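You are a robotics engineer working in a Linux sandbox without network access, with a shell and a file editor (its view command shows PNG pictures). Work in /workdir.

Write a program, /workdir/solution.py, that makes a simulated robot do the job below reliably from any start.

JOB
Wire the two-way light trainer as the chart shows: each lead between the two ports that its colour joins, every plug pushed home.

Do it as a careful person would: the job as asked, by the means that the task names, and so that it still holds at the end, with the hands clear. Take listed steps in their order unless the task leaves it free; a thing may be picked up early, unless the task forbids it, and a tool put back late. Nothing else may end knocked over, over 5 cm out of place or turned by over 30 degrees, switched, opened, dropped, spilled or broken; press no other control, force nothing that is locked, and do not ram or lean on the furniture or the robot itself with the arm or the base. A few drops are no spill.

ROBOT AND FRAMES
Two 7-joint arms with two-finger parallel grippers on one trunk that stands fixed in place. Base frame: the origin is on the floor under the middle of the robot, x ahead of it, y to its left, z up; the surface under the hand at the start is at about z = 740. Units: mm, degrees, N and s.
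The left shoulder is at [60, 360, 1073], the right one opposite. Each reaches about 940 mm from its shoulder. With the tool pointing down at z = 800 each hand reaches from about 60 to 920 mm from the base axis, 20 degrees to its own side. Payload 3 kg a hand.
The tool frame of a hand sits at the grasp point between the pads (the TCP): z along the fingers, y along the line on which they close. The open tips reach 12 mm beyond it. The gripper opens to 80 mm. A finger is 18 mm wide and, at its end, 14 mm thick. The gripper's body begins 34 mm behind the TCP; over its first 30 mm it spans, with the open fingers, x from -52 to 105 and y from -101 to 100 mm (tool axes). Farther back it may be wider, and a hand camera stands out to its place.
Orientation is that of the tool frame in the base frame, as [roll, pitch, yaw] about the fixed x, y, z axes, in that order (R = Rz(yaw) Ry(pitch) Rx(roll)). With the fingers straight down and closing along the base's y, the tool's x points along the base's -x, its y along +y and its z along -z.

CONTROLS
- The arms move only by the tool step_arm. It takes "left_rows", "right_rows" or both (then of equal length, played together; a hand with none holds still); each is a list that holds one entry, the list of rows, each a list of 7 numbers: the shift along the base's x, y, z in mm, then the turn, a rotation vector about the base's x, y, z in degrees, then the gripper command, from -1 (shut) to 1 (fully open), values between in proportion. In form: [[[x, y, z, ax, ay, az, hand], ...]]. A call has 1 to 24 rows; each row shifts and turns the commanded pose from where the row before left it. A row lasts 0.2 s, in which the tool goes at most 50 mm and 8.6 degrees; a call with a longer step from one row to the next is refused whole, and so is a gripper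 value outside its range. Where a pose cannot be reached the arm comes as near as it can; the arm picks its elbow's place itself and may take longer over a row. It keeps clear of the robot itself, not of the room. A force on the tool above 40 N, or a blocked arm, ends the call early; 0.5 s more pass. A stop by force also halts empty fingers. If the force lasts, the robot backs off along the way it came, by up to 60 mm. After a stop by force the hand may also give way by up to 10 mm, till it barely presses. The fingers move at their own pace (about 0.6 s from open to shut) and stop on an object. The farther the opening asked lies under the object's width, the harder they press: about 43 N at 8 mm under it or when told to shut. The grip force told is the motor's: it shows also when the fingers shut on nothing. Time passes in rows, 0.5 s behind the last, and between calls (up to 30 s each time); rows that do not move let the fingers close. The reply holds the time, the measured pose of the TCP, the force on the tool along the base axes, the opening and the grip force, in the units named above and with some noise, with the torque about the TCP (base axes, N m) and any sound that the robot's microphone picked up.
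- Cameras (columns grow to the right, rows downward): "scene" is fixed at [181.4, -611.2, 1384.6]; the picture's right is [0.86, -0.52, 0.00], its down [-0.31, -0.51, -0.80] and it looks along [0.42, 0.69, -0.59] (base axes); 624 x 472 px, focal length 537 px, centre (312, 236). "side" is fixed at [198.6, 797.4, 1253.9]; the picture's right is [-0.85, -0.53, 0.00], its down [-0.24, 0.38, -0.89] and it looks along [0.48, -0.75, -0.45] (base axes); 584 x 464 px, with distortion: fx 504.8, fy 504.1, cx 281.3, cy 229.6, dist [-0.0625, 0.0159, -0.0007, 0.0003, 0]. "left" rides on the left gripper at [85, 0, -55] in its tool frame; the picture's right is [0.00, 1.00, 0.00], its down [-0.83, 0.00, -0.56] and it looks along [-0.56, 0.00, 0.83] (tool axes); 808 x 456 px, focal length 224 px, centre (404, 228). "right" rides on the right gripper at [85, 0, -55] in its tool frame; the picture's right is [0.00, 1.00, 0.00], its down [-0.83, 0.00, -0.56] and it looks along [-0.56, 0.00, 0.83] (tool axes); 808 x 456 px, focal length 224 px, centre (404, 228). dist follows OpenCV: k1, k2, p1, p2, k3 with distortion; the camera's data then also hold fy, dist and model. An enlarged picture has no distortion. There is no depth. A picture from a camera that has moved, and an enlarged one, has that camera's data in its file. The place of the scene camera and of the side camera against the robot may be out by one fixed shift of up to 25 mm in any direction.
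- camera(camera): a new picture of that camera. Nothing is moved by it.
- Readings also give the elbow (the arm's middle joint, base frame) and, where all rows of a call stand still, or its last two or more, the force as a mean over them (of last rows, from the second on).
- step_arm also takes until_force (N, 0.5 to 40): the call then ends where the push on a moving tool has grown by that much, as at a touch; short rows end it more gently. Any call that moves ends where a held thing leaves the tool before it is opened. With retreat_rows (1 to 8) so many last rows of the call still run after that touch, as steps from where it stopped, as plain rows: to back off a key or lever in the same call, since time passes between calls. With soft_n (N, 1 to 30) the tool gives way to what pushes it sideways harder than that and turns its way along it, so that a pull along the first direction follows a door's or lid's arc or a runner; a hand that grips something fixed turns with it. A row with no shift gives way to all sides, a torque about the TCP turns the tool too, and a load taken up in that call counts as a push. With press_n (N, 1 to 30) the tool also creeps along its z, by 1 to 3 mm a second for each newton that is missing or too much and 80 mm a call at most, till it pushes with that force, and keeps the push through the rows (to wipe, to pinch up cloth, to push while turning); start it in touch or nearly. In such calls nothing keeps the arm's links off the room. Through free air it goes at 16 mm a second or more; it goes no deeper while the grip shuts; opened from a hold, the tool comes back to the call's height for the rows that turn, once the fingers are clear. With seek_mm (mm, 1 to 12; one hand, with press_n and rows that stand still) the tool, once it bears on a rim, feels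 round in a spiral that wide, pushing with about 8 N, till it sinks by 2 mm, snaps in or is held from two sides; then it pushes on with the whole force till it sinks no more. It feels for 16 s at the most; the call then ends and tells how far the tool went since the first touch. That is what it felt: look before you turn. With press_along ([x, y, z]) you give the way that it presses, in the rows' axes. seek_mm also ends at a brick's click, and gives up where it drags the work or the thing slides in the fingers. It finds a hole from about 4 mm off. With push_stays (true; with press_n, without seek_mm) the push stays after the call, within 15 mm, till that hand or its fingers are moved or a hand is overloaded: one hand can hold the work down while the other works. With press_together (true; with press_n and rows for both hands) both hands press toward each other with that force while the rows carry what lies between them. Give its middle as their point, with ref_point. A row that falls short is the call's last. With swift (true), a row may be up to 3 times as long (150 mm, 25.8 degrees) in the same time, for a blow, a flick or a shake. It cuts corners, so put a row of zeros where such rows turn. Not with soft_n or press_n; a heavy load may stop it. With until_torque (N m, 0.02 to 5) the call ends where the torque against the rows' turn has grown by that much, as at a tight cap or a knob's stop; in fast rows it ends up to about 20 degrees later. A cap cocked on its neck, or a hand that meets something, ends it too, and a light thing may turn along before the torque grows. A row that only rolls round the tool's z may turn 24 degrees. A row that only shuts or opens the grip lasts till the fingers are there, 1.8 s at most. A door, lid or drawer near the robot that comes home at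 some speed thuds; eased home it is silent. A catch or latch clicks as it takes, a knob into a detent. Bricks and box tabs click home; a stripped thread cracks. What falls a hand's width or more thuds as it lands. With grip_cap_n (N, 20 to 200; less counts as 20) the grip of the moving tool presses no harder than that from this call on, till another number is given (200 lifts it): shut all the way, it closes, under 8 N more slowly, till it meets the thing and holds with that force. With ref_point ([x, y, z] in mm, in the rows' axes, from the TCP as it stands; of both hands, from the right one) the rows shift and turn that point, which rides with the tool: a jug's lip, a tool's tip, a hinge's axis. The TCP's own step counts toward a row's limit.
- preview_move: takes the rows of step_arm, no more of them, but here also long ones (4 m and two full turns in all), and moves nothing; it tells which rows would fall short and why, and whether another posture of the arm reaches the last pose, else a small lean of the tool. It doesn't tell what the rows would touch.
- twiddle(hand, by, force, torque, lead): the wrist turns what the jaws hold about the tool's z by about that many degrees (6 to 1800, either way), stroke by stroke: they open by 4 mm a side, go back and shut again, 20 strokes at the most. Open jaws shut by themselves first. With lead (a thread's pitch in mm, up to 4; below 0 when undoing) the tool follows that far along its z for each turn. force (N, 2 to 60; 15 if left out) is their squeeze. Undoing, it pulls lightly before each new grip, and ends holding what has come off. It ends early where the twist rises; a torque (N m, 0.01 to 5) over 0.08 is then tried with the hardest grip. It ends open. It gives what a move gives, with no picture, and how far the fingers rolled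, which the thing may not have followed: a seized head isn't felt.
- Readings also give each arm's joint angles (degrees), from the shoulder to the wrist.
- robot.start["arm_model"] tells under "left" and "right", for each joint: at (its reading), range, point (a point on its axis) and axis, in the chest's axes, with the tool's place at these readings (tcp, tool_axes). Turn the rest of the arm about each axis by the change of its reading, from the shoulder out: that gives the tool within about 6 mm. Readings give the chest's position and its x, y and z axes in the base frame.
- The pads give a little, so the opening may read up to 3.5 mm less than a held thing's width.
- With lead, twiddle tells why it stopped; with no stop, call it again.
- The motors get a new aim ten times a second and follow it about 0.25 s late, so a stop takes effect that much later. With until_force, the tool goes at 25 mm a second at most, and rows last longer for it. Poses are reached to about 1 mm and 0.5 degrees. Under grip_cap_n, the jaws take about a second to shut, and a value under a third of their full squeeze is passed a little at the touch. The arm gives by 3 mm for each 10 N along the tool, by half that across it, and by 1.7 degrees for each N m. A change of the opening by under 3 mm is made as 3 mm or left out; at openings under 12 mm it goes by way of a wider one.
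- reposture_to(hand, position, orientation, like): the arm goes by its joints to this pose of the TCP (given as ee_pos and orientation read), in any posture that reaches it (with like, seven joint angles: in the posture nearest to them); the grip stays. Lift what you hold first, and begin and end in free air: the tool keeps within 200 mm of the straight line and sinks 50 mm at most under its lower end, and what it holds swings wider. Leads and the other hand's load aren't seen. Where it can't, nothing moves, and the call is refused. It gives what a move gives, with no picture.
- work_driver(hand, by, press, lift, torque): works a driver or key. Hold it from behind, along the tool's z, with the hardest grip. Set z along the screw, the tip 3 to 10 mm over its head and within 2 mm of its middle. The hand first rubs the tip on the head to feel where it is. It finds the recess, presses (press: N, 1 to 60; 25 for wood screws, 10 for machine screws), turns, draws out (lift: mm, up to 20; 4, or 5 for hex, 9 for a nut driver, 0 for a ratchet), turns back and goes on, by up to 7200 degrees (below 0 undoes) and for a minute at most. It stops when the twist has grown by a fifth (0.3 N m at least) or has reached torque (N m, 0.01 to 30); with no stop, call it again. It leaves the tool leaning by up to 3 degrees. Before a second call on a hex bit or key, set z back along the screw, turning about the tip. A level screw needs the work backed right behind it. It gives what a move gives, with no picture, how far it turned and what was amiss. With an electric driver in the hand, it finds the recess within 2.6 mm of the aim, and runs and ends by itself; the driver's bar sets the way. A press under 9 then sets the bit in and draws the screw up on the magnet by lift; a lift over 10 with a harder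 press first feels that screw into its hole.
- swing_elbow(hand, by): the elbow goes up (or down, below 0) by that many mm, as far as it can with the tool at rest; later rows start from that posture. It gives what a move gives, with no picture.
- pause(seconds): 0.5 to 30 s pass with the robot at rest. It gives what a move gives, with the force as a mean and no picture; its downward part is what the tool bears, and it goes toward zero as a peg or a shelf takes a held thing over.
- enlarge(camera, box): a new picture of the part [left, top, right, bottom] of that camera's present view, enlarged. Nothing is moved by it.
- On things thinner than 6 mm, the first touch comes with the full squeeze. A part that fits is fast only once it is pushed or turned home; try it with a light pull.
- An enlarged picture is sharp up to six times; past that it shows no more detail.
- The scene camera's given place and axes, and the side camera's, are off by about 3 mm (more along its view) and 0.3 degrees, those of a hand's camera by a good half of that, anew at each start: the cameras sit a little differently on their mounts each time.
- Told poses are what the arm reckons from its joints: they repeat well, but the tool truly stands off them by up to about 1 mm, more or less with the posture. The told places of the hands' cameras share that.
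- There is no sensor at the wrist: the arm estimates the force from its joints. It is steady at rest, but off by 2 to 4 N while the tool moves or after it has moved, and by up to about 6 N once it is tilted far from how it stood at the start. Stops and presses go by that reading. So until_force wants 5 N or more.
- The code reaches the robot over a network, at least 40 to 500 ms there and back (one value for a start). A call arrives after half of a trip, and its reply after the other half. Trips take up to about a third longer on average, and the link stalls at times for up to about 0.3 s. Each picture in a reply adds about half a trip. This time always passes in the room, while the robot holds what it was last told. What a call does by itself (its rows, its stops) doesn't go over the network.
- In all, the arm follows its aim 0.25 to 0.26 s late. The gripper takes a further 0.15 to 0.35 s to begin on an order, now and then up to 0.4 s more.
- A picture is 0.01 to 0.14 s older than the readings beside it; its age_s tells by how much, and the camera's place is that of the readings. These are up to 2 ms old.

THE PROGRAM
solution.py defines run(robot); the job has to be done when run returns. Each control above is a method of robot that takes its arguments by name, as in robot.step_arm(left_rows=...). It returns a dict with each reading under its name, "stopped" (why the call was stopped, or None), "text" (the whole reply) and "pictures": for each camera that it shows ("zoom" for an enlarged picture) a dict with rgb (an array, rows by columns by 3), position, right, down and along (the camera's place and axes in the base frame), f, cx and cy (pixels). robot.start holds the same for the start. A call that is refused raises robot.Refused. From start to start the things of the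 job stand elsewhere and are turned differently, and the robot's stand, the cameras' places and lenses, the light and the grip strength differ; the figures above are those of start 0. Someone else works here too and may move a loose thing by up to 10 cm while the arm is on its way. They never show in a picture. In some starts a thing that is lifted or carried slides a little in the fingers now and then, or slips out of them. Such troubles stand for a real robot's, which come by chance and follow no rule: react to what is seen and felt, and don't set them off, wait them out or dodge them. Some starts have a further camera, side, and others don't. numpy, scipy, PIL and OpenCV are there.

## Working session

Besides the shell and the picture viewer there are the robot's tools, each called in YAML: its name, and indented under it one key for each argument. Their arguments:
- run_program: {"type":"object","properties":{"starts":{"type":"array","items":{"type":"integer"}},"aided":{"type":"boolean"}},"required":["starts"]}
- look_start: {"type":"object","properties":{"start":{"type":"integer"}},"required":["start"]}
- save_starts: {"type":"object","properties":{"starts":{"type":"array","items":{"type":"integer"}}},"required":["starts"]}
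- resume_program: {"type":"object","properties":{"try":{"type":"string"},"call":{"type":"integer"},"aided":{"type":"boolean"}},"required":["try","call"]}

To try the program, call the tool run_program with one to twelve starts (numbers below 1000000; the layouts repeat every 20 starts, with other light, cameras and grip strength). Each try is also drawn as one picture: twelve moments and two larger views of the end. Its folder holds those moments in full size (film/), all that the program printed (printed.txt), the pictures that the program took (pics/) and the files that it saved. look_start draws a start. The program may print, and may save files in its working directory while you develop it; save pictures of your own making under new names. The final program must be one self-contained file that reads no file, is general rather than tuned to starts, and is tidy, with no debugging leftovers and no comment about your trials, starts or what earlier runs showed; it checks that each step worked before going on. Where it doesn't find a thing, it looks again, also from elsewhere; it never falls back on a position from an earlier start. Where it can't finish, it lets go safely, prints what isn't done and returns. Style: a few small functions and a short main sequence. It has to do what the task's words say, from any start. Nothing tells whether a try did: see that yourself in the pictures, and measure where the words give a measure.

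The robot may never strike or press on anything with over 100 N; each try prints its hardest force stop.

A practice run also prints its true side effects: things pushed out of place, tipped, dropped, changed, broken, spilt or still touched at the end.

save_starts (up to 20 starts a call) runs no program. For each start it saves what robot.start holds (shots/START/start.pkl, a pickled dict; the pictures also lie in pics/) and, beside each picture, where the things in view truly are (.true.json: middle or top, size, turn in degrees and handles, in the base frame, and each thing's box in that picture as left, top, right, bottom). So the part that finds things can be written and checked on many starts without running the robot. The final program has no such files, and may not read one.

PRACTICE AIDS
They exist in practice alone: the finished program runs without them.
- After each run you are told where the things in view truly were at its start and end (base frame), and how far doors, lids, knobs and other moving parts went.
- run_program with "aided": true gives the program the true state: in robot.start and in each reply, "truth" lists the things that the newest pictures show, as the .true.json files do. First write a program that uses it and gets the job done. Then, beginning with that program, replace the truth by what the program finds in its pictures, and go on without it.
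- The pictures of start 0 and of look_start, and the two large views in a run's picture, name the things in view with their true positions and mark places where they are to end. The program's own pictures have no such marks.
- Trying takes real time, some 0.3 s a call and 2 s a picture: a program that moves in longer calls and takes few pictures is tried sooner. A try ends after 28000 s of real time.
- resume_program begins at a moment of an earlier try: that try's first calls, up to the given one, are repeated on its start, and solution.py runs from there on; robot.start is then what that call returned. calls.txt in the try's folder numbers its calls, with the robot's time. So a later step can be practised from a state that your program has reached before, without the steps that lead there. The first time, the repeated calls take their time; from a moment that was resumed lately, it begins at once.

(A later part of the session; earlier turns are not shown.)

```bash
cd /workdir && cat src/b_find.py
```

```text
# ---------------------------------------------------------------- the trainer

def find_discs(view, low, high, z):
    """Middles of the dark discs of a port's size on the level z."""
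    grey = view.from_above(low, high, z).mean(axis=2)
    seen = ndimage.minimum_filter(np.isfinite(grey), 23)
    grey = np.nan_to_num(grey)
    radius = np.hypot(*np.mgrid[-12:13, -12:13])
    mask = ((radius > 3.5) & (radius < 11.5)).astype(np.float32)
    pattern = np.clip((radius - PORT_RADIUS) / 2, -0.5, 0.5)
    pattern = ((pattern - np.average(pattern, weights=mask)) * mask).astype(np.float32)
    mean = cv2.filter2D(grey, -1, mask / mask.sum())
    spread = np.maximum(cv2.filter2D(grey ** 2, -1, mask / mask.sum()) - mean ** 2, 0)
    spread += 4 + (0.05 * mean) ** 2
    score = seen * cv2.filter2D(grey, -1, pattern) / np.sqrt(spread * mask.sum() * (pattern ** 2).sum())
    return np.argwhere((score == ndimage.maximum_filter(score, 11)) & (score > 0.6)) + np.asarray(low)


def match_ports(spots, scales=(0.97, 1.03), max_turn=1.0, slack=4.0):
    """The best fit of the port pattern to the spots: score, middle, and scale and turn as one number."""
    model, found = PORTS @ [1, 1j], spots @ [1, 1j]
    a, b = np.nonzero(np.triu(np.abs(model[:, None] - model) > 100))
    i, j = np.nonzero(~np.eye(len(found), dtype=bool))
    ratio = (found[j] - found[i])[:, None] / (model[b] - model[a])
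    pair, ports = np.nonzero((np.abs(ratio) > scales[0]) & (np.abs(ratio) < scales[1])
                             & (np.abs(np.angle(ratio)) < max_turn))
    if not len(pair):
        return 0, None, None
    ratio = ratio[pair, ports]
    middle = found[i[pair]] - ratio * model[a[ports]]
    laid = middle[:, None] + ratio[:, None] * model
    miss = cKDTree(spots).query(np.stack([laid.real, laid.imag], axis=-1))[0] / np.abs(ratio)[:, None]
    score = (1 - np.minimum(miss / slack, 1) ** 2).sum(axis=1)
    best = score.argmax()
    return score[best], middle[best], ratio[best]


def measure_port(view, place, least=22):
    """The pixel of the middle of the port within 3 mm of `place`; None unless `least` of 36 points of its rim show."""
    angles = np.linspace(0, 2 * np.pi, 36, endpoint=False)
    spokes = np.c_[np.cos(angles), np.sin(angles), 0 * angles]
    radii = np.arange(3.5, 11.6, 0.2)
    place = np.array(place, float)
    for _ in range(2):
        grey = view.sample(place + spokes[:, None] * radii[:, None]).mean(axis=2)
        rise = ndimage.gaussian_filter1d(np.log(np.nan_to_num(grey, nan=0) + 10), 2, axis=1, order=1)
        peak = rise[:, 1:-1].argmax(axis=1) + 1
        before, top, after = (rise[np.arange(len(peak)), peak + k] for k in (-1, 0, 1))
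        edge = radii[peak] + 0.1 * np.clip((before - after) / (before - 2 * top + after - 1e-9), -1, 1)
        clear = (top > 0.025) & np.isfinite(grey).all(axis=1)
        if clear.sum() < 20:
            return None
        fit = least_squares(lambda q: (spokes[:, :2] @ q[:2] + q[2] - edge)[clear], [0, 0, PORT_RADIUS],
                            loss='cauchy', f_scale=0.2)
        place[:2] += fit.x[:2]
    if (np.abs(fit.fun) < 0.35).sum() < least or abs(fit.x[2] - PORT_RADIUS) > 0.6:
        return None
    return view.project(place)


def sight_ports(view, pose):
    """Which ports the view shows, and at which pixels."""
    pixels = {i: measure_port(view, place) for i, place in enumerate(placed(PORTS, pose))}
    seen = [i for i, pixel in pixels.items() if pixel is not None]
    return seen, np.array([pixels[i] for i in seen]).reshape(-1, 2)


def search_trainer(view, z):
    """The trainer's rough pose, from anywhere in the view; None if it is not there."""
    low, high = view.origin[:2] - 450, view.origin[:2] + 450
    score, middle, ratio = match_ports(find_discs(view, low, high, z))
    return np.array([middle.real, middle.imag, z, np.angle(ratio)]) if score > 7.5 else None


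def calibrate(sightings, pose):
    """One camera's mounting error and the trainer's pose, from views taken from several sides."""
    def misses(q):
        out = [q[:3] / 6, q[3:6] / 0.6, [(q[8] - pose[2]) / 15]]
        for view, seen, pixels in sightings:
            places = placed(PORTS, q[6:])[seen]
            out.append((View(view.picture, q[:6], False).on_level(pixels, q[8]) - places)[:, :2].ravel())
        return np.concatenate(out)

    fit = least_squares(misses, np.r_[np.zeros(6), pose], loss='soft_l1')
    return fit.x[:6], fit.x[6:], np.std(fit.fun[7:])


def face_print(view, pose, margin=0):
    """The lines and letters on the trainer's face as a map in its frame, if it stood at that pose."""
    grid = np.mgrid[[slice(low - margin, high + margin + 1) for low, high in FACE]].transpose(1, 2, 0)
    grey = np.log(view.sample(placed(grid, pose)).mean(axis=2) + 15)
    return np.clip(np.nan_to_num(cv2.GaussianBlur(grey, (0, 0), 2.5) - cv2.GaussianBlur(grey, (0, 0), 0.8)), -0.1, 0.1)


def follow_trainer(view, face, pose, reach):
    """The trainer's likeliest pose within `reach` mm of that one, by the print on its face: score, pose."""
    def match(turn, margin):
        turned = pose + [0, 0, 0, turn]
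        scores = cv2.matchTemplate(face_print(view, turned, margin), face, cv2.TM_CCORR_NORMED)
        scores = cv2.resize(scores, None, fx=5, fy=5, interpolation=cv2.INTER_CUBIC) if margin < 5 else scores
        spot = (np.array(np.unravel_index(scores.argmax(), scores.shape)) + 0.5) / len(scores) - 0.5
        return scores.max(), np.r_[placed(spot * (2 * margin + 1), turned), turned[3]]

    for margin, turns in ((reach, lattice((reach / 250, 0.015))), (4, lattice((0.012, 0.002)))):
        score, pose = max((match(turn, margin) for turn in turns[:, 0]), key=lambda found: found[0])
    dlog('follow', pose, score)
    return score, pose


def panel_white(view, pose):
    """The colour that the trainer's face has in this camera."""
    return np.nanmedian(view.sample(placed(lattice((90, 6), (150, 6)), pose)), axis=0)


# ---------------------------------------------------------------- the racks and the chart

def find_rack(view, near):
    """The pose of the wooden rack that lies near that point; None if there is none."""
    warmth = np.log(cv2.GaussianBlur(view.rgb, (0, 0), 1) + 8) @ np.float32([1, 0, -1])
    along = np.linspace(-0.9, 0.9, 10)
    rim = np.array([p for end in (-1, 1) for t in along for p in ((t, end), (end, t))])
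    outward = np.trunc(rim)
    best = np.array([near[0], near[1], 0.0])
    for gap, ranges in ((7, ((130, 6), (100, 6), (0.4, 0.04))), (3, ((6, 1), (6, 1), (0.04, 0.008))),
                        (1.5, ((1.5, 0.25), (1.5, 0.25), (0.008, 0.002)))):
        trials = best + lattice(*ranges)
        steps = 0
        for side in (-1, 1):
            points = (rim * RACK_SIZE / 2 + side * gap * outward) @ [1, 1j]
            points = (trials[:, :2] @ [1, 1j])[:, None] + np.exp(1j * trials[:, 2:]) * points
            steps = steps - side * view.sample(at_height(np.dstack([points.real, points.imag]), near[2]), warmth)
        score = np.clip(np.nan_to_num(steps), -0.2, 0.6).mean(axis=1)
        best = trials[score.argmax()]
    dlog('rack', best, score.max())
    return np.array([best[0], best[1], near[2], best[2]]) if score.max() > 0.17 else None


def plug_colour(view, foot):
    """The colour of the plug that stands with its foot there."""
    points = foot + lattice((2, 2), (2, 2), (10, 2)) + 18 * UP
    return np.median(view.sample(points), axis=0)


def chart_dots(pose):
    """The chart's dots in the base frame, for the place of their middle and the sheet's three angles."""
    flat = CHART_SCALE * np.c_[0 * PORTS[:, 0], PORTS[:, 1], PORTS[:, 0]]
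    return pose[:3] + Rot.from_euler('ZYX', pose[3:], degrees=True).apply(flat)


def find_chart(view, guess):
    """The chart's pose and the tints of its dots.  The tints are None unless every dot is seen."""
    pitch = view.f / np.linalg.norm(guess - view.origin) * CHART_SCALE  # pixels for a mm of the trainer
    radius = 6.5 * pitch
    ink = cv2.GaussianBlur(np.log(view.rgb.min(axis=2) + 10), (0, 0), 1)
    ink = cv2.morphologyEx(ink, cv2.MORPH_CLOSE,
                           cv2.getStructuringElement(cv2.MORPH_ELLIPSE, (2 * int(0.6 * radius) + 1,) * 2))
    blob = cv2.GaussianBlur(ink, (0, 0), 1.2 * radius) - cv2.GaussianBlur(ink, (0, 0), 0.6 * radius)
    spots = np.argwhere((blob == ndimage.maximum_filter(blob, int(2 * radius))) & (blob > 0.1)) + 0.5
    score, middle, ratio = match_ports(spots, (0.7 * pitch, 1.4 * pitch), max_turn=0.3, slack=14)
    if score < 11:
        return None, None
    laid, spots = middle + ratio * (PORTS @ [1, 1j]), spots[:, ::-1]
    pixels, pose = np.c_[laid.imag, laid.real], np.r_[guess, 0, 30, 0]
    for _ in range(2):
        found = spots[cKDTree(spots).query(pixels)[1]]
        pose = least_squares(lambda q: (view.project(chart_dots(q)) - found).ravel(), pose, loss='soft_l1').x
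        pixels = view.project(chart_dots(pose))
    dlog('chart', score, pose, np.abs(pixels - found).max())
    if np.abs(pixels - found).max() > 0.4 * radius:
        return pose, None
    colours = np.median(view.read(pixels[:, None] + lattice((0.4, 0.2), (0.4, 0.2)) * radius), axis=1)
    paper = np.percentile(view.read(pixels[:, None] + lattice((3, 0.5), (3, 0.5)) * radius), 75, axis=1)
    return pose, tint(colours, paper)


def pair_up(tints):
    """Pairs the chart's dots by colour; None if that is in doubt."""
    apart = np.linalg.norm(tints[:, None] - tints, axis=-1) + 99 * np.eye(len(tints))
    mate = apart.argmin(axis=1)
    if (mate[mate] != np.arange(len(mate))).any():
        return None
    return [(dot, int(other)) for dot, other in enumerate(mate) if dot < other]
```

```bash
cd /workdir && cat src/c_plug.py
```

```text
# ---------------------------------------------------------------- a plug's pose from its outline

PIN = 18.0          # the pin's length; a plug's foot is where the pin leaves its barrel
PLUG_HEIGHT = 40.0  # from its foot to where the cable leaves it
GRIP_HEIGHT = 29.0  # the grasp point above the foot
PIVOT = np.array([0.0, 0.0, 6.0])  # about where a plug swings between the pads, in the hand's frame


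def contour(start, end, count):
    """Points of a plug's outline and their neighbours, as (height above foot, radius, angle)."""
    steps = (np.arange(count)[:, None] + 0.5) / count
    points = np.stack([np.add(start, np.subtract(end, start) * (steps + k * 0.01)) for k in (0, 1)])
    return np.concatenate([points, points * [1, 1, -1]], axis=1)


FOOT_LINE = np.concatenate([contour((0, 6, 0), (0, 6, 86), 9), contour((0, 6, 86), (4, 6, 86), 3),
                            contour((6, 5.5, 86), (13, 5.5, 86), 5)], axis=1)
SIDE_LINE = contour((13, 5.5, 86), (28, 5.5, 86), 8)
PORT_LINE = contour((0, PORT_RADIUS, 0), (0, PORT_RADIUS, 110), 11)
TIP_LINE = np.concatenate([contour((-18, 0.6, 0), (-18, 0.6, 32), 1), contour((-18, 0.6, 32), (-16, 2, 32), 2),
                           contour((-16, 2, 32), (-16, 2, 88), 3), contour((-16, 2, 88), (-14, 2, 88), 2)], axis=1)
PIN_LINE = contour((-15, 2, 88), (-11, 2, 88), 4)
PAST_LINE = contour((-23, 2, 88), (-19.5, 2, 88), 4)
STILL = (0, 1)


def edge_map(view, blur):
    """Per pixel, the tensor of the colour contrast across any direction."""
    grey = view.rgb.mean(axis=2)
    smooth = cv2.GaussianBlur(2.2 * view.rgb - 1.2 * grey[..., None], (0, 0), blur)
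    level = cv2.GaussianBlur(grey, (0, 0), 6 * blur)[..., None] + 25
    down, right = (g * blur / level for g in np.gradient(smooth, axis=(0, 1)))
    return np.dstack([(right * right).mean(axis=2), (right * down).mean(axis=2), (down * down).mean(axis=2)])


def still_edges(views, blur):
    """The edges that all the views have in common."""
    maps = np.array([edge_map(view, blur) for view in views])
    weakest = (maps[..., 0] + maps[..., 2]).argmin(axis=0)
    return np.take_along_axis(maps, weakest[None, ..., None], axis=0)[0]


def trace(view, line, foot, axis):
    """Pixels and normals of an outline for plugs with the given feet and axes."""
    foot, axis = np.broadcast_arrays(foot, axis)
    across = unit(np.cross(axis, view.origin - foot))
    frame = np.stack([axis, np.cross(across, axis), across], axis=-2)
    height, radius, angle = line.reshape(-1, 3).T
    local = np.c_[height, radius * np.cos(np.radians(angle)), radius * np.sin(np.radians(angle))]
    pixels, beside = np.split(view.project(foot[..., None, :] + local @ frame), 2, axis=-2)
    return pixels, unit(beside - pixels)[..., ::-1] * [1, -1]


def edge_strength(view, edges, line, foot, axis, half=0.08):
    """For each point of an outline, how well it lies on an edge: 0 to 1, and a half at the contrast `half`."""
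    pixels, normals = trace(view, line, foot, axis)
    xx, xy, yy = np.moveaxis(np.nan_to_num(view.read(pixels, edges)), -1, 0)
    nx, ny = np.moveaxis(normals, -1, 0)
    contrast = np.sqrt(np.maximum(xx * nx * nx + 2 * xy * nx * ny + yy * ny * ny, 0))
    return contrast / (contrast + half)


def edge_score(view, edges, line, foot, axis):
    return edge_strength(view, edges, line, foot, axis).mean(axis=-1)


def find_standing_plug(view, foot):
    """The foot of the plug that stands near that place, and how clearly it shows."""
    edges = edge_map(view, 1.8)
    q = np.zeros(4)
    for ranges in (((7, 0.4), (7, 0.4), STILL, STILL), ((0.8, 0.2), (0.8, 0.2), (0.09, 0.015), (0.09, 0.015))):
        trials = q + lattice(*ranges)
        feet, axes = foot + at_height(trials[:, :2], 0), unit(at_height(trials[:, 2:], 1))
        score = edge_score(view, edges, FOOT_LINE, feet, axes) + 0.3 * edge_score(view, edges, SIDE_LINE, feet, axes)
        best = score.argmax()
        q = trials[best]
    return feet[best], score[best] / 1.3


def seat_gap(view, port):
    """How far the foot of the plug in that port stands above it; None if the view does not show that."""
    edges = edge_map(view, 1.0)
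    places = port + at_height(lattice((1.6, 0.2), (1.6, 0.2)), 0)
    gaps = np.arange(-0.4, 9, 0.2)
    rim = edge_score(view, edges, PORT_LINE, places, UP)
    foot = edge_score(view, edges, FOOT_LINE, places + gaps[:, None, None] * UP, UP)
    gap, place = np.unravel_index((foot + rim).argmax(), foot.shape)
    dlog('gap', gaps[gap], foot[gap, place], rim[place], places[place] - port)
    return gaps[gap] if min(foot[gap, place], rim[place]) > 0.45 else None


def swung(swing):
    """In a hand's frame: the axis of a plug whose tip is swung towards the camera, and its side that faces it."""
    cos, sin = np.cos(np.radians(swing)), np.sin(np.radians(swing))
    return np.stack([-sin, 0 * sin, -cos], axis=-1), np.stack([cos, 0 * sin, -sin], axis=-1)


class HeldPlugFit:
    """Fits a plug's pose between the fingers, in the hand's frame, given where it was last known to be.

    The views are of the same part of the hand's picture, so the plug stands still in them.
    A pose is the nearest point of the foot's rim, which the picture pins best (across the view,
    along it and along the closing line), the swing and a small lean towards one finger.
    """

    def __init__(self, views, foot, swing):
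        self.view = views[-1]
        self.coarse, self.fine = still_edges(views, 2.2), still_edges(views, 1.2)
        self.each = [edge_map(view, 1.2) for view in views]
        axis, front = swung(swing)
        self.arm = (PIVOT - foot) @ axis
        self.pivot, self.rim = foot + self.arm * axis, foot + 6 * front
        sight = unit(self.rim - self.view.origin)
        self.shifts = np.array([unit(np.cross([0, 1, 0], sight)), sight, [0, 1, 0]])
        self.best = np.array([0, 0, 0, swing, 0.0])
        self.quality = self.fit_barrel()
        self.fit_pin()
        self.fit_distance()
        self.foot, axis = self.pose(self.best)
        self.tip, self.swing = self.foot - PIN * axis, self.best[3]

    def pose(self, q):
        axis, front = swung(q[..., 3])
        return self.rim + q[..., :3] @ self.shifts - 6 * front, unit(axis + np.radians(q[..., 4:]) * [0, 1, 0])

    def oddness(self, foot, axis):
        """How unlikely a pose is: a plug swings between the pads easily, but seldom slides."""
        slide = ((self.pivot - foot) * axis).sum(axis=-1) - self.arm
        aside = np.cross(self.pivot - foot, axis)[..., 1]
        return np.log1p(slide ** 2) + 1.5 * np.log1p((aside / 2.5) ** 2)

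    def improve(self, score, *ranges):
        return self.choose(score, self.best + lattice(*ranges))

    def choose(self, score, trials):
        scores = score(*self.pose(trials))
        self.best = trials[scores.argmax()]
        return scores.max()

    def outline(self, edges, doubt=0.0):
        return lambda foot, axis: edge_score(self.view, edges, FOOT_LINE, foot, axis) - doubt * self.oddness(foot, axis)

    def fit_barrel(self):
        trials = lattice((16, 0.4), (21, 3), (1.6, 0.4), (16, 8), STILL)
        reach = self.rim + trials[:, :3] @ self.shifts - self.pivot
        length = np.maximum(np.hypot(reach[:, 0], reach[:, 2]), 6)
        trials[:, 3] += np.degrees(np.arctan2(reach[:, 0], reach[:, 2]) - np.arcsin(6 / length))
        self.choose(self.outline(self.coarse, 0.008), trials[(abs(length - self.arm) < 14) & (abs(trials[:, 3] - 10) < 56)])
        self.improve(self.outline(self.coarse, 0.008), (0.6, 0.2), (4, 1), (0.4, 0.2), (9, 3), (2, 2))
        return self.improve(self.outline(self.fine), (0.2, 0.05), (2, 0.5), (0.2, 0.05), (2, 2), STILL)

    def fit_pin(self):
        def score(foot, axis):
            tip, side, past = (np.array([edge_strength(self.view, edges, line, foot, axis, 0.03) for edges in self.each])
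                               for line in (TIP_LINE, PIN_LINE, PAST_LINE))
            common = np.sqrt(tip.mean(axis=0) * tip.min(axis=0)).mean(axis=-1)
            ends = side.mean(axis=0).mean(axis=-1) - past.min(axis=0).mean(axis=-1)
            return common + 0.4 * ends + 0.5 * self.outline(self.coarse, 0.04)(foot, axis)

        self.improve(score, STILL, STILL, STILL, (20, 0.5), (3, 0.75))
        self.improve(self.outline(self.fine), (0.3, 0.05), (1, 0.5), (0.3, 0.05), STILL, STILL)
        self.improve(score, STILL, STILL, STILL, (2, 0.25), (1, 0.25))

    def fit_distance(self):
        """The barrel's width tells its distance only roughly, so the likelier pose along the line of sight is taken."""
        steps = np.arange(-8, 8.01, 0.1)
        trials = self.best + steps[:, None] * np.r_[unit(self.shifts @ (self.pose(self.best)[0] - self.view.origin)), 0, 0]
        self.choose(lambda foot, axis: -self.oddness(foot, axis) - (steps / 3.5) ** 2, trials)


# ---------------------------------------------------------------- a plug in any pose

BODY_LINE = np.concatenate([contour((1, 4, 90), (31, 4, 90), 5), contour((36, 0.5, 90), (56, 0.5, 90), 4)], axis=1)
BESIDE_LINE = np.concatenate([contour((0, 7.5, 90), (32, 7.5, 90), 3), contour((32, 7.5, 100), (32, 7.5, 145), 3),
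                              contour((-1, 7.5, 0), (-1, 7.5, 60), 5), contour((-14, 1, 90), (-24, 1, 90), 2)], axis=1)
BARREL_LINE = np.concatenate([contour((0, 6, 0), (0, 6, 90), 6), contour((0, 6, 90), (4, 6, 90), 1),
                              contour((7, 5.5, 90), (26, 5.5, 90), 5), contour((28, 5.9, 90), (32, 5.9, 90), 1),
                              contour((32, 5.8, 90), (32, 5.8, 140), 5), contour((38, 2.8, 90), (40, 2.5, 90), 1)], axis=1)
MIDDLE = 16.0  # the barrel's middle above the foot
GLOW = np.array([0.05, 0.07, -0.08])  # what the rack's wood adds to a plug's tint
BACKGROUNDS = (((0.16, 0.26, 2.85), (0.07, 0.09, 0.4)), ((-0.1, -0.1, 2.8), (0.2, 0.2, 0.22)))  # wood; grey or white


def likeness(view, white, colour, others):
    """Per pixel, from 0 to 1, how likely it shows a lead of that tint rather than another lead or what lies behind."""
    def near(centre, spread):
        return np.exp(-0.5 * np.square((seen - centre) / spread).sum(axis=-1))

    seen = tint(cv2.GaussianBlur(view.rgb, (0, 0), 1), white)
    own = near(colour - GLOW, 0.3)
    rest = sum(near(other - GLOW, 0.2) for other in others) + 3 * sum(near(*model) for model in BACKGROUNDS)
    return (own / (own + rest + 0.05)).astype(np.float32)


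class PlugSearch:
    """Finds a plug of some tint, however it lies or hangs, in one view or several."""

    def __init__(self, views, white, colour, others):
        self.views = views
        self.likes = [likeness(view, white, colour, others) for view in views]
        self.edges = [[edge_map(view, blur) for view in views] for blur in (2.4, 1.2)]

    def match(self, feet, axes, fine):
        """How well poses fit.  The fine score leaves out the barrel's own colour, which would favour a smaller one."""
        scores = []
        for view, like, edges in zip(self.views, self.likes, self.edges[fine]):
            body, beside = (np.nan_to_num(view.read(trace(view, line, feet, axes)[0], like), nan=0.2).mean(axis=-1)
                            for line in (BODY_LINE, BESIDE_LINE))
            outline = edge_score(view, edges, BARREL_LINE, feet, axes)
            sideways = np.linalg.norm(np.cross(axes, unit(feet - view.origin)), axis=-1)
            scores.append(outline - 0.6 * beside if fine else (body - 1.5 * beside) * (0.1 + outline + np.minimum(sideways, 0.5)))
        return np.mean(scores, axis=0)

    def best(self, middles, axes, fine=False):
        """Of these poses, the one that fits best: its score, the barrel's middle, and its axis."""
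        middles, axes = (part.reshape(-1, 3) for part in np.broadcast_arrays(middles, unit(axes)))
        scores = self.match(middles - MIDDLE * axes, axes, fine)
        return scores.max(), middles[scores.argmax()], axes[scores.argmax()]

    def refine(self, middle, axis, fine):
        sight = unit(middle - self.views[0].origin)
        across = unit(np.cross(sight, axis))
        for step in (0.5, 0.4, 0.3, 0.2, 0.1) if fine else (1.5, 0.8):
            q = step * lattice((2, 1), (2, 1), (24, 8), (0.12, 0.06), (0.12, 0.06))
            fit = self.best(middle + q[:, :3] @ [across, np.cross(across, sight), sight],
                            axis + q[:, 3:] @ [across, np.cross(across, axis)], fine)
            _, middle, axis = fit
        return fit

    def find(self, grid, least_rise):
        """The same, near the places of a grid that are not NaN, for an axis that rises by at least that much."""
        solid = 0
        for view, like in zip(self.views, self.likes):
            scale = view.f / np.linalg.norm(np.nanmean(grid, axis=(0, 1, 2)) - view.origin)
            barrels = ndimage.minimum_filter(like - ndimage.grey_opening(like, int(22 * scale)), int(6 * scale))
            solid = solid + np.sqrt(np.nan_to_num(view.sample(np.nan_to_num(grid), barrels)))
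        solid = ndimage.gaussian_filter(solid, 1) * np.isfinite(grid[..., 0])
        peaks = np.argsort(-solid * (solid == ndimage.maximum_filter(solid, 7)), axis=None)[:8]
        axes = lattice(*[(1, 0.2)] * 3)
        axes = unit(axes[np.abs(axes).max(axis=1) > 0.99])
        axes = axes[axes[:, 2] > least_rise]
        starts = [self.best(peak + np.arange(-15, 16, 3)[:, None, None] * ways, ways)
                  for peak in grid.reshape(-1, 3)[peaks] for ways in np.array_split(axes, 3)]
        fits = [self.refine(*start[1:], False) for start in sorted(starts, key=lambda fit: -fit[0])[:6]]
        score, middle, axis = max(fits, key=lambda fit: fit[0])
        return (score, *self.refine(middle, axis, True)[1:])
```

```bash
cd /workdir && cat src/d_plan.py src/e_survey.py
```

```text
# ---------------------------------------------------------------- planning a lead's walk

LEANS = np.array([4.0, 11.0, 18.0, 24.0, -4.0, -11.0])
LEAN_COSTS = np.array([0.0, 0.3, 1.0, 3.0, 0.3, 0.9])
LOWEST_LEAN = -40.0  # at a rack's outer hole, where the camera hangs beside the rack
NOSE = np.array([115.0, 0.0, -62.0])  # the camera's outer end, over which an arch can hook
HULL = np.array([(-52, y, -34) for y in (-50, 50)] + [(x, y, -34) for x in (-35, 35) for y in (-101, 101)]
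                + [(108, y, z) for y in (-28, 28) for z in (-34, -75)], float)
RUN_UPS = np.array([40.0, 60.0, 80.0])  # from how far behind the hand comes to a plug, pushing its arch ahead
RUN_UP_RISKS = np.array([5.0, 2.0, 0.8])
MAX_SPAN = 202.0  # the farthest that a lead's plugs may stand apart
NO_WAY = 200.0    # the cost of a lead that cannot be brought to its ports
BLANK = tint(np.ones(3), np.ones(3))
SUPPLY = {port for port, name in enumerate(PORT_NAMES) if name.startswith('SUPPLY')}

Move = namedtuple('Move', 'hand source target anchor pick_yaw place_yaw lean swing twist run_up')


class Lead:
    """The two ports that a lead is to join, and the holes that its plugs are in."""

    def __init__(self, ports, holes, colour):
        self.ports, self.holes, self.colour = frozenset(ports), frozenset(holes), colour
        self.name = ' - '.join(PORT_NAMES[port] for port in ports)
        self.twist = 0.0
        self.lost = None  # about where its last plug left a hole or the fingers

    def shows(self, hand, view, foot):
        """Whether the hand's view has the lead's colour where a plug would stand."""
        colour = tint(plug_colour(view, foot), hand.white)
        return np.linalg.norm(colour - self.colour) < min(0.85, np.linalg.norm(colour - BLANK))


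class Bench:
    """What is known of the work.  Its holes are the trainer's ports, then those of the racks."""

    def __init__(self, hands, trainer, face, racks, chart, leads):
        self.hands, self.trainer, self.face = hands, trainer, face
        self.racks, self.chart, self.leads = racks, chart, leads
        self.failures = []  # hand, hole and yaw of each stance that did not work

    @property
    def holes(self):
        return np.concatenate([placed(PORTS, self.trainer)] + [placed(RACK_HOLES, rack) for rack in self.racks])

    def track(self, view):
        """Takes the trainer's pose from the view, even if it has been moved; False if it is not seen."""
        score, pose = follow_trainer(view, self.face, self.trainer, 15)
        if score < 0.25:
            far_score, far_pose = follow_trainer(view, self.face, self.trainer, 120)
            if far_score > max(1.3 * score, 0.18):
                score, pose = far_score, far_pose
        if score > 0.14:
            self.trainer = pose
        return score > 0.14


def strain(value, easy, limit):
    """A cost that is 0 up to `easy`, 1 at `limit`, and steep beyond it."""
    part = np.maximum((value - easy) / (limit - easy), 0)
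    return part ** 2 + 100 * np.maximum(part - 1, 0)


def ramp(value, none, full):
    return np.clip((value - none) / (full - none), 0, 1)


def arch(ends):
    """Points along a lead that stands between two holes."""
    part = np.linspace(0.08, 0.92, 9)[:, None]
    rise = 0.88 * np.sqrt(max(112 ** 2 - ((ends[1] - ends[0]) ** 2).sum() / 4, 0))
    return ends[0] + part * (ends[1] - ends[0]) + (47 + 2 * rise * np.sqrt(part * (1 - part))) * UP


def route(start, goal, anchor, swing, count):
    """Places of a plug's foot on its way round the other plug, as high as the lead allows."""
    first, last = (np.linalg.norm((end - anchor)[:2]) for end in (start, goal))
    middle = np.interp(abs(swing), [40, 110], [min(first, last), 62])
    time = np.linspace(0, 1, count)
    turned = np.interp(time, [0.1, 0.9], [0, 1])
    radius = np.interp(time, [0, 0.35, 0.65, 1], [first, middle, middle, last])
    points = anchor + radius[:, None] * heading(bearing(start - anchor) + swing * turned)
    slack = np.sqrt(np.maximum(170 ** 2 - radius ** 2, 0))
    least = np.interp(time, [0, 0.2, 1], [start[2], goal[2], goal[2]]) + PIN + 14
    points[:, 2] = np.maximum(anchor[2] + np.minimum(slack, 95), least)
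    return points, turned


class Planner:
    """Weighs the ways to move one lead among the others, which stand where they are or as `layout` has them."""

    def __init__(self, bench, lead, layout=None):
        self.bench, self.hands, self.holes = bench, bench.hands, bench.holes
        layout = dict(zip(bench.leads, layout or [other.holes for other in bench.leads]))
        self.start = layout.pop(lead)
        others = [sorted(holes) for holes in layout.values()]
        self.taken = set().union(*others)
        self.free = set(range(len(PORTS))) - self.taken
        self.plugs = self.holes[sorted(self.taken)]
        self.arches = np.array([arch(self.holes[pair]) for pair in others if len(pair) == 2])
        self.chart_axes = Rot.from_euler('ZYX', bench.chart[3:], degrees=True).as_matrix()
        self.stances, self.lanes = {}, {}

    def gaps_to_arches(self, points):
        """How far each point of each arch lies from the points: sideways, and above them."""
        offset = self.arches - points[..., None, None, :]
        return np.hypot(offset[..., 0], offset[..., 1]), offset[..., 2]

    def pose_cost(self, hand, points, yaws, leans):
        """What the arm's reach, the chart's nearness and arches at the camera cost."""
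        axes = tool_axes(yaws, leans)
        hull = (points[..., None, :] + HULL @ axes - self.bench.chart[:3]) @ self.chart_axes
        chart_gap = np.maximum(-hull[..., 0], np.abs(hull[..., 1]) - CHART_HALF_WIDTH).min(axis=-1)
        gap, above = self.gaps_to_arches(points + NOSE @ axes)
        hooking = (ramp(gap, 65, 25) * ramp(above, -10, 20)).max(axis=-1).sum(axis=-1)
        return strain(hand.stretch(points, axes[..., 2, :]), 672, MAX_STRETCH) + strain(chart_gap, 25, 5) + 4 * hooking

    def stance(self, hand, hole):
        """The hand's possible yaws at a hole, and their costs for each lean."""
        if (hand, hole) not in self.stances:
            foot = self.holes[hole]
            yaws = hand.yaw_for(foot, WRIST_ANGLES)
            back, grasp = -heading(yaws), foot + GRIP_HEIGHT * UP
            cost = np.max([self.pose_cost(hand, grasp + part * RUN_UPS[0] * (back + 0.75 * UP), yaws, LEANS[:, None])
                           for part in (0, 0.5, 1)], axis=0)
            behind, aside = back @ (self.plugs - foot).T, np.abs(heading(yaws + 90) @ (self.plugs - foot).T)
            finger_gap = np.hypot(np.maximum(np.abs(behind) - 10, 0), np.maximum(aside - 26, 0)) - 6
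            under = (behind > -58) & (behind < 114) & (aside < np.where(behind > 41, 34, 107))
            head_room = 18 + foot[2] - self.plugs[:, 2] + behind * np.tan(np.radians(LEANS))[:, None, None]
            cost += (1.5 * strain(finger_gap, 12, 2) + strain(np.where(under, head_room, 99), 10, -2)).sum(axis=-1)
            sight_gap = self.gaps_to_arches(grasp + np.array([25, 45, 65])[:, None, None] * back)[0].min(axis=(0, -1))
            cost += 3 * ramp(self.gaps_to_arches(foot)[0].min(axis=-1), 30, 15).sum()
            cost += 1.5 * ramp(sight_gap, 35, 5).sum(axis=-1) + 0.3 * strain(np.abs(WRIST_ANGLES + 45), 125, 151)
            for failed_hand, failed_hole, yaw in self.bench.failures:
                cost += 4 * ramp(np.abs(yaws - yaw), 50, 0) * ((failed_hand, failed_hole) == (hand, hole))
            self.stances[hand, hole] = yaws, cost
        return self.stances[hand, hole]

    def stance_towards(self, hand, hole, anchor):
        """The same where the lead runs to `anchor`, and the lead's direction as each yaw counts it."""
        yaws, cost = self.stance(hand, hole)
        askew = wrap(bearing(self.holes[anchor] - self.holes[hole]) - yaws)
        return yaws, cost + 2.5 * strain(np.abs(askew), 15, 98), yaws + askew

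    def run_ups(self, hand, hole, anchor):
        """For each lean and yaw, the cost and length of the best run-up.  A tall arch wants a long one."""
        yaws, line = self.stance(hand, hole)[0], (self.holes[anchor] - self.holes[hole])[:2]
        if (hand, hole) not in self.lanes:
            starts = self.holes[hole] + (GRIP_HEIGHT + 30) * UP - RUN_UPS[:, None, None] * heading(yaws)
            crossing = ramp(self.gaps_to_arches(starts)[0].min(axis=-1), 35, 5).sum(axis=-1)
            costs = self.pose_cost(hand, starts[:, None], yaws, LEANS[:, None]) + crossing[:, None]
            self.lanes[hand, hole] = np.maximum.accumulate(costs) - costs[0]
        unruly = 1 if anchor < len(PORTS) else ramp(np.abs(wrap(bearing(line) - yaws)), 20, 50)
        costs = self.lanes[hand, hole] + RUN_UPS[:, None, None] / 400
        costs = costs + RUN_UP_RISKS[:, None, None] * unruly * ramp(np.linalg.norm(line), 185, 135)
        return costs.min(axis=0), RUN_UPS[costs.argmin(axis=0)]

    def best_stance(self, hand, hole, anchor):
        """The cost, yaw and lean of the hand's best stance at a hole."""
        yaws, cost, _ = self.stance_towards(hand, hole, anchor)
        lean, yaw = np.unravel_index((cost + LEAN_COSTS[:, None]).argmin(), cost.shape)
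        return cost[lean, yaw] + LEAN_COSTS[lean], yaws[yaw], LEANS[lean]

    def rack_rows(self):
        """The free rows of the racks: what it costs to stand a lead in each, its hand, its inner and its outer hole."""
        for (side, hand), row in itertools.product(enumerate(self.hands), range(len(RACK_HOLES) // 2)):
            first = len(PORTS) + side * len(RACK_HOLES) + 2 * row
            inner, outer = first + side, first + 1 - side
            if not {inner, outer} & self.taken:
                pointing = tool_axes(bearing(self.holes[inner] - self.holes[outer]), LOWEST_LEAN)[2]
                cost = strain(hand.stretch(self.holes[outer] + 40 * UP, pointing), 690, 760) + 2 * (row == 0)
                cost += self.best_stance(hand, inner, outer)[0] + self.best_stance(hand, outer, inner)[0]
                yield cost, hand, inner, outer

    def route_cost(self, points):
        """What it costs to carry a plug along these points past the other leads."""
        tips = points - PIN * UP
        gap, above = self.gaps_to_arches(tips)
        crossing = ramp(gap.min(axis=-1), 35, 5) * (0.7 + 3 * ramp(above[..., 0], 10, 30))
        offset = self.plugs - tips[:, None]
        grazing = ramp(offset[..., 2], -62, -50) * strain(np.hypot(offset[..., 0], offset[..., 1]), 28, 14)
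        return crossing.max(axis=0).sum() + grazing.max()

    def move(self, hand, source, target, anchor, twist):
        """The cheapest way for this hand to take a plug from one hole to another: cost, move."""
        pick_yaws, pick_cost, pick_arch = self.stance_towards(hand, source, anchor)
        place_yaws, place_cost, place_arch = self.stance_towards(hand, target, anchor)
        swings, turns = np.round(place_arch - pick_arch[:, None], 3), place_yaws - pick_yaws[:, None]
        twists = (twist + 2 * swings - turns) * (anchor < len(PORTS))  # a plug spins freely in a rack
        lane_cost, run_ups = self.run_ups(hand, source, anchor)
        ends = ((pick_cost + lane_cost)[:, :, None] + place_cost[:, None, :] + LEAN_COSTS[:, None, None]
                + 4 * strain(np.abs(twists), 60, 330) + np.abs(swings) / 400)
        best = (np.inf, None)
        for swing in np.unique(swings[ends.min(axis=0) < 40]):
            costs = np.where(swings == swing, ends, np.inf)
            lean, pick, place = np.unravel_index(np.argsort(costs, axis=None)[:10], costs.shape)
            points, turned = route(*self.holes[[source, target, anchor]], swing, 25)
            yaws = pick_yaws[pick, None] + turns[pick, place, None] * turned[2:-2:2]
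            way = self.pose_cost(hand, points[2:-2:2] + GRIP_HEIGHT * UP, yaws, LEANS[lean, None]).max(axis=1)
            costs = costs[lean, pick, place] + way + self.route_cost(points)
            k = costs.argmin()
            if costs[k] < best[0]:
                best = costs[k], Move(hand, source, target, anchor, pick_yaws[pick[k]], place_yaws[place[k]],
                                      LEANS[lean[k]], swing, twists[pick[k], place[k]], run_ups[lean[k], pick[k]])
        return best

    def walk(self, goal, twist):
        """The cheapest way to bring the lead to those ports, through free ports if need be: cost, moves."""
        done, ticket = set(), itertools.count()
        queue = [(0.0, next(ticket), 0.0, self.start, twist, [])]
        while queue and goal <= self.free:
            _, _, spent, state, twist, moves = heapq.heappop(queue)
            if state == goal:
                return spent, moves
            if state in done:
                continue
            done.add(state)
            for (source, anchor), target in itertools.product(itertools.permutations(state), self.free - state):
                span = np.linalg.norm((self.holes[target] - self.holes[anchor])[:2])
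                after = frozenset((anchor, target))
                if not 60 < span < MAX_SPAN or after <= SUPPLY or after in done:
                    continue
                cost, move = min((self.move(hand, source, target, anchor, twist) for hand in self.hands),
                                 key=lambda option: option[0])
                if cost < 40:
                    cost += spent + 4 + 5 * strain(span, 155, MAX_SPAN)
                    heapq.heappush(queue, (cost + 4 * len(goal - after), next(ticket), cost, after,
                                           move.twist, moves + [move]))
        return NO_WAY, []


def bridged(lead, other):
    """The ports of a lead that lie under the other one's arch."""
    line = arch(at_height(PORTS[sorted(other.ports)], 0))[:, :2]
    return [port for port in lead.ports if np.linalg.norm(line - PORTS[port], axis=1).min() < 15]


def reorderings(order):
    for task, place in itertools.product(order, range(len(order))):
        rest = [other for other in order if other is not task]
        yield rest[:place] + [task] + rest[place:]


def interleavings(order):
    """Where two leads bridge each other's ports: orders in which one waits, half done, till the other is in."""
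    yield order
    for (first, second), spare in itertools.product(itertools.permutations(order, 2), range(len(PORTS))):
        ports = bridged(first[0], second[0]) if bridged(second[0], first[0]) else []
        for port in ports:
            if 60 < np.linalg.norm(PORTS[spare] - PORTS[port]) < 175 and not {port, spare} <= SUPPLY:
                rest = [task for task in order if task not in (first, second)]
                place = min(order.index(first), order.index(second))
                yield rest[:place] + [(first[0], frozenset((port, spare))), second, first] + rest[place:]


def best_order(bench):
    """The tasks, each a lead and two ports for it, in the order in which the leads are least in each other's way."""
    @functools.lru_cache(None)
    def walk(lead, goal, layout, twist):
        return Planner(bench, lead, layout).walk(goal, twist)

    def total(order):
        layout, twists, spent = {lead: lead.holes for lead in bench.leads}, {}, 0
        for lead, goal in order:
            cost, moves = walk(lead, goal, tuple(layout.values()), twists.get(lead, 0.0))
            layout[lead], twists[lead], spent = goal, moves[-1].twist if moves else 0.0, spent + cost
        return spent

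    order = sorted(((lead, lead.ports) for lead in bench.leads), key=lambda task: -total([task]))
    while True:
        better = min(reorderings(order), key=total)
        if total(better) > total(order) - 0.3:
            dlog('order', total(order), total(min(interleavings(order), key=total)))
            return min(interleavings(order), key=total)
        order = better


# ---------------------------------------------------------------- the survey

def park(hand):
    spot = np.array([430.0, hand.side * 430.0, 1060.0])
    if np.linalg.norm(hand.pos - spot) > 20:
        hand.travel(spot, 0.0)


def call_up(bench, hand):
    """Gets the other hand out of this one's way."""
    for other in bench.hands:
        if other is not hand:
            park(other)


def glimpse_trainer(robot, hands):
    """The trainer's rough pose, from where the hands are or from higher up."""
    def views():
        for hand in hands:
            yield View(robot.start['pictures'][hand.name])
        for x, hand in itertools.product((480.0, 620.0), hands):
            hand.travel(np.array([x, hand.side * 120.0, 1080.0]), 0.0, 10.0)
            yield hand.look()
            park(hand)

    for view in views():
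        pose = search_trainer(view, TABLE_Z + PANEL_HEIGHT)
        if pose is not None:
            return pose
    raise Trouble('the trainer was not found')


def measure_trainer(hand, pose):
    """Looks at the trainer from several sides, which gives how the camera sits, its pose and the print on its face."""
    target = pose[:3] + [-20, 45 * hand.side, 0]
    sightings = []
    for turn, lean in ((0, -18), (50, 15), (110, -5), (165, 18)):
        dtag('cal')
        view = hand.look_from(target, -hand.side * turn, lean, 250, 330)
        rough = search_trainer(view, pose[2])
        if rough is not None:
            sightings.append((view, *sight_ports(view, rough)))
            hand.white = panel_white(view, rough)
    sightings = [sighting for sighting in sightings if len(sighting[1]) >= 6]
    if len(sightings) < 3:
        raise Trouble('the trainer was not seen clearly')
    hand.mount, pose, error = calibrate(sightings, pose)
    dlog('cal', hand.name, hand.mount, pose, error, [len(s[1]) for s in sightings])
    if error > 0.8:
        raise Trouble('the views of the trainer do not agree')
    return pose, [face_print(View(view.picture, hand.mount), pose) for view, _, _ in sightings]


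def survey_rack(hand, trainer):
    """The pose of the rack on this hand's side, and the tint of each of its leads."""
    near = trainer[:3] + [40, 300 * hand.side, RACK_HEIGHT - PANEL_HEIGHT]
    for distance in (320, 420, 320, 360):
        dtag('rack')
        view = hand.look_from(near, -hand.side * 90, 20, distance, 300)
        rack = find_rack(view, near)
        if rack is not None and (np.abs(rack[:2] - near[:2]) < (90, 45)).all():
            colours = [plug_colour(view, foot) for foot in placed(RACK_HOLES, rack)]
            if np.isfinite(colours).all():
                return rack, tint(np.reshape(colours, (-1, 2, 3)).mean(axis=1), hand.white)
        near = near if rack is None else rack[:3]
    raise Trouble('the %s rack was not found' % hand.name)


def read_chart(hand, trainer):
    """The chart's pose, the pairs of ports that it joins, and each pair's tint."""
    pose = None
    for aside, yaw, lean in ((0, 0, -27), (-110, 0, -20), (110, -20, -24), (0, 20, -24), (0, 0, -33)):
        dtag('chart')
        guess = trainer[:3] + [310, aside, 50] if pose is None else pose[:3]
        pose, tints = find_chart(hand.look_from(guess, yaw, lean, 400, 480 if pose is None else 360), guess)
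        pairs = None if tints is None else pair_up(tints)
        if pairs:
            return pose, pairs, np.array([tints[list(pair)].mean(axis=0) for pair in pairs])
    raise Trouble('the chart could not be read')


def survey(robot, hands):
    trainer = glimpse_trainer(robot, hands)
    prints, racks, tints = [], [], []
    park(hands[1])
    for hand in hands:
        pose, seen = measure_trainer(hand, trainer)
        trainer, prints = (pose if hand is hands[0] else (trainer + pose) / 2), prints + seen
        if hand is hands[0]:
            chart, pairs, inks = read_chart(hand, trainer)
        rack, rack_tints = survey_rack(hand, trainer)
        racks.append(rack)
        tints.extend(rack_tints)
        park(hand)
    apart = np.linalg.norm(inks[:, None] - np.array(tints), axis=-1)
    leads = [Lead(pairs[pair], (len(PORTS) + 2 * row, len(PORTS) + 2 * row + 1), tints[row])
             for pair, row in zip(*linear_sum_assignment(apart ** 2))]
    dlog('leads', np.array([(min(lead.holes) - 16) // 2 for lead in leads]), pairs, apart[linear_sum_assignment(apart ** 2)])
    return Bench(hands, trainer, np.median(prints, axis=0), racks, chart, leads)


def look_again(bench):
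    """Finds the trainer and the racks anew."""
    for side, hand in enumerate(bench.hands):
        call_up(bench, hand)
        dtag('again')
        bench.track(hand.look_from(bench.trainer[:3], 0, 5, 330, 420))
        bench.racks[side] = survey_rack(hand, bench.trainer)[0]
```

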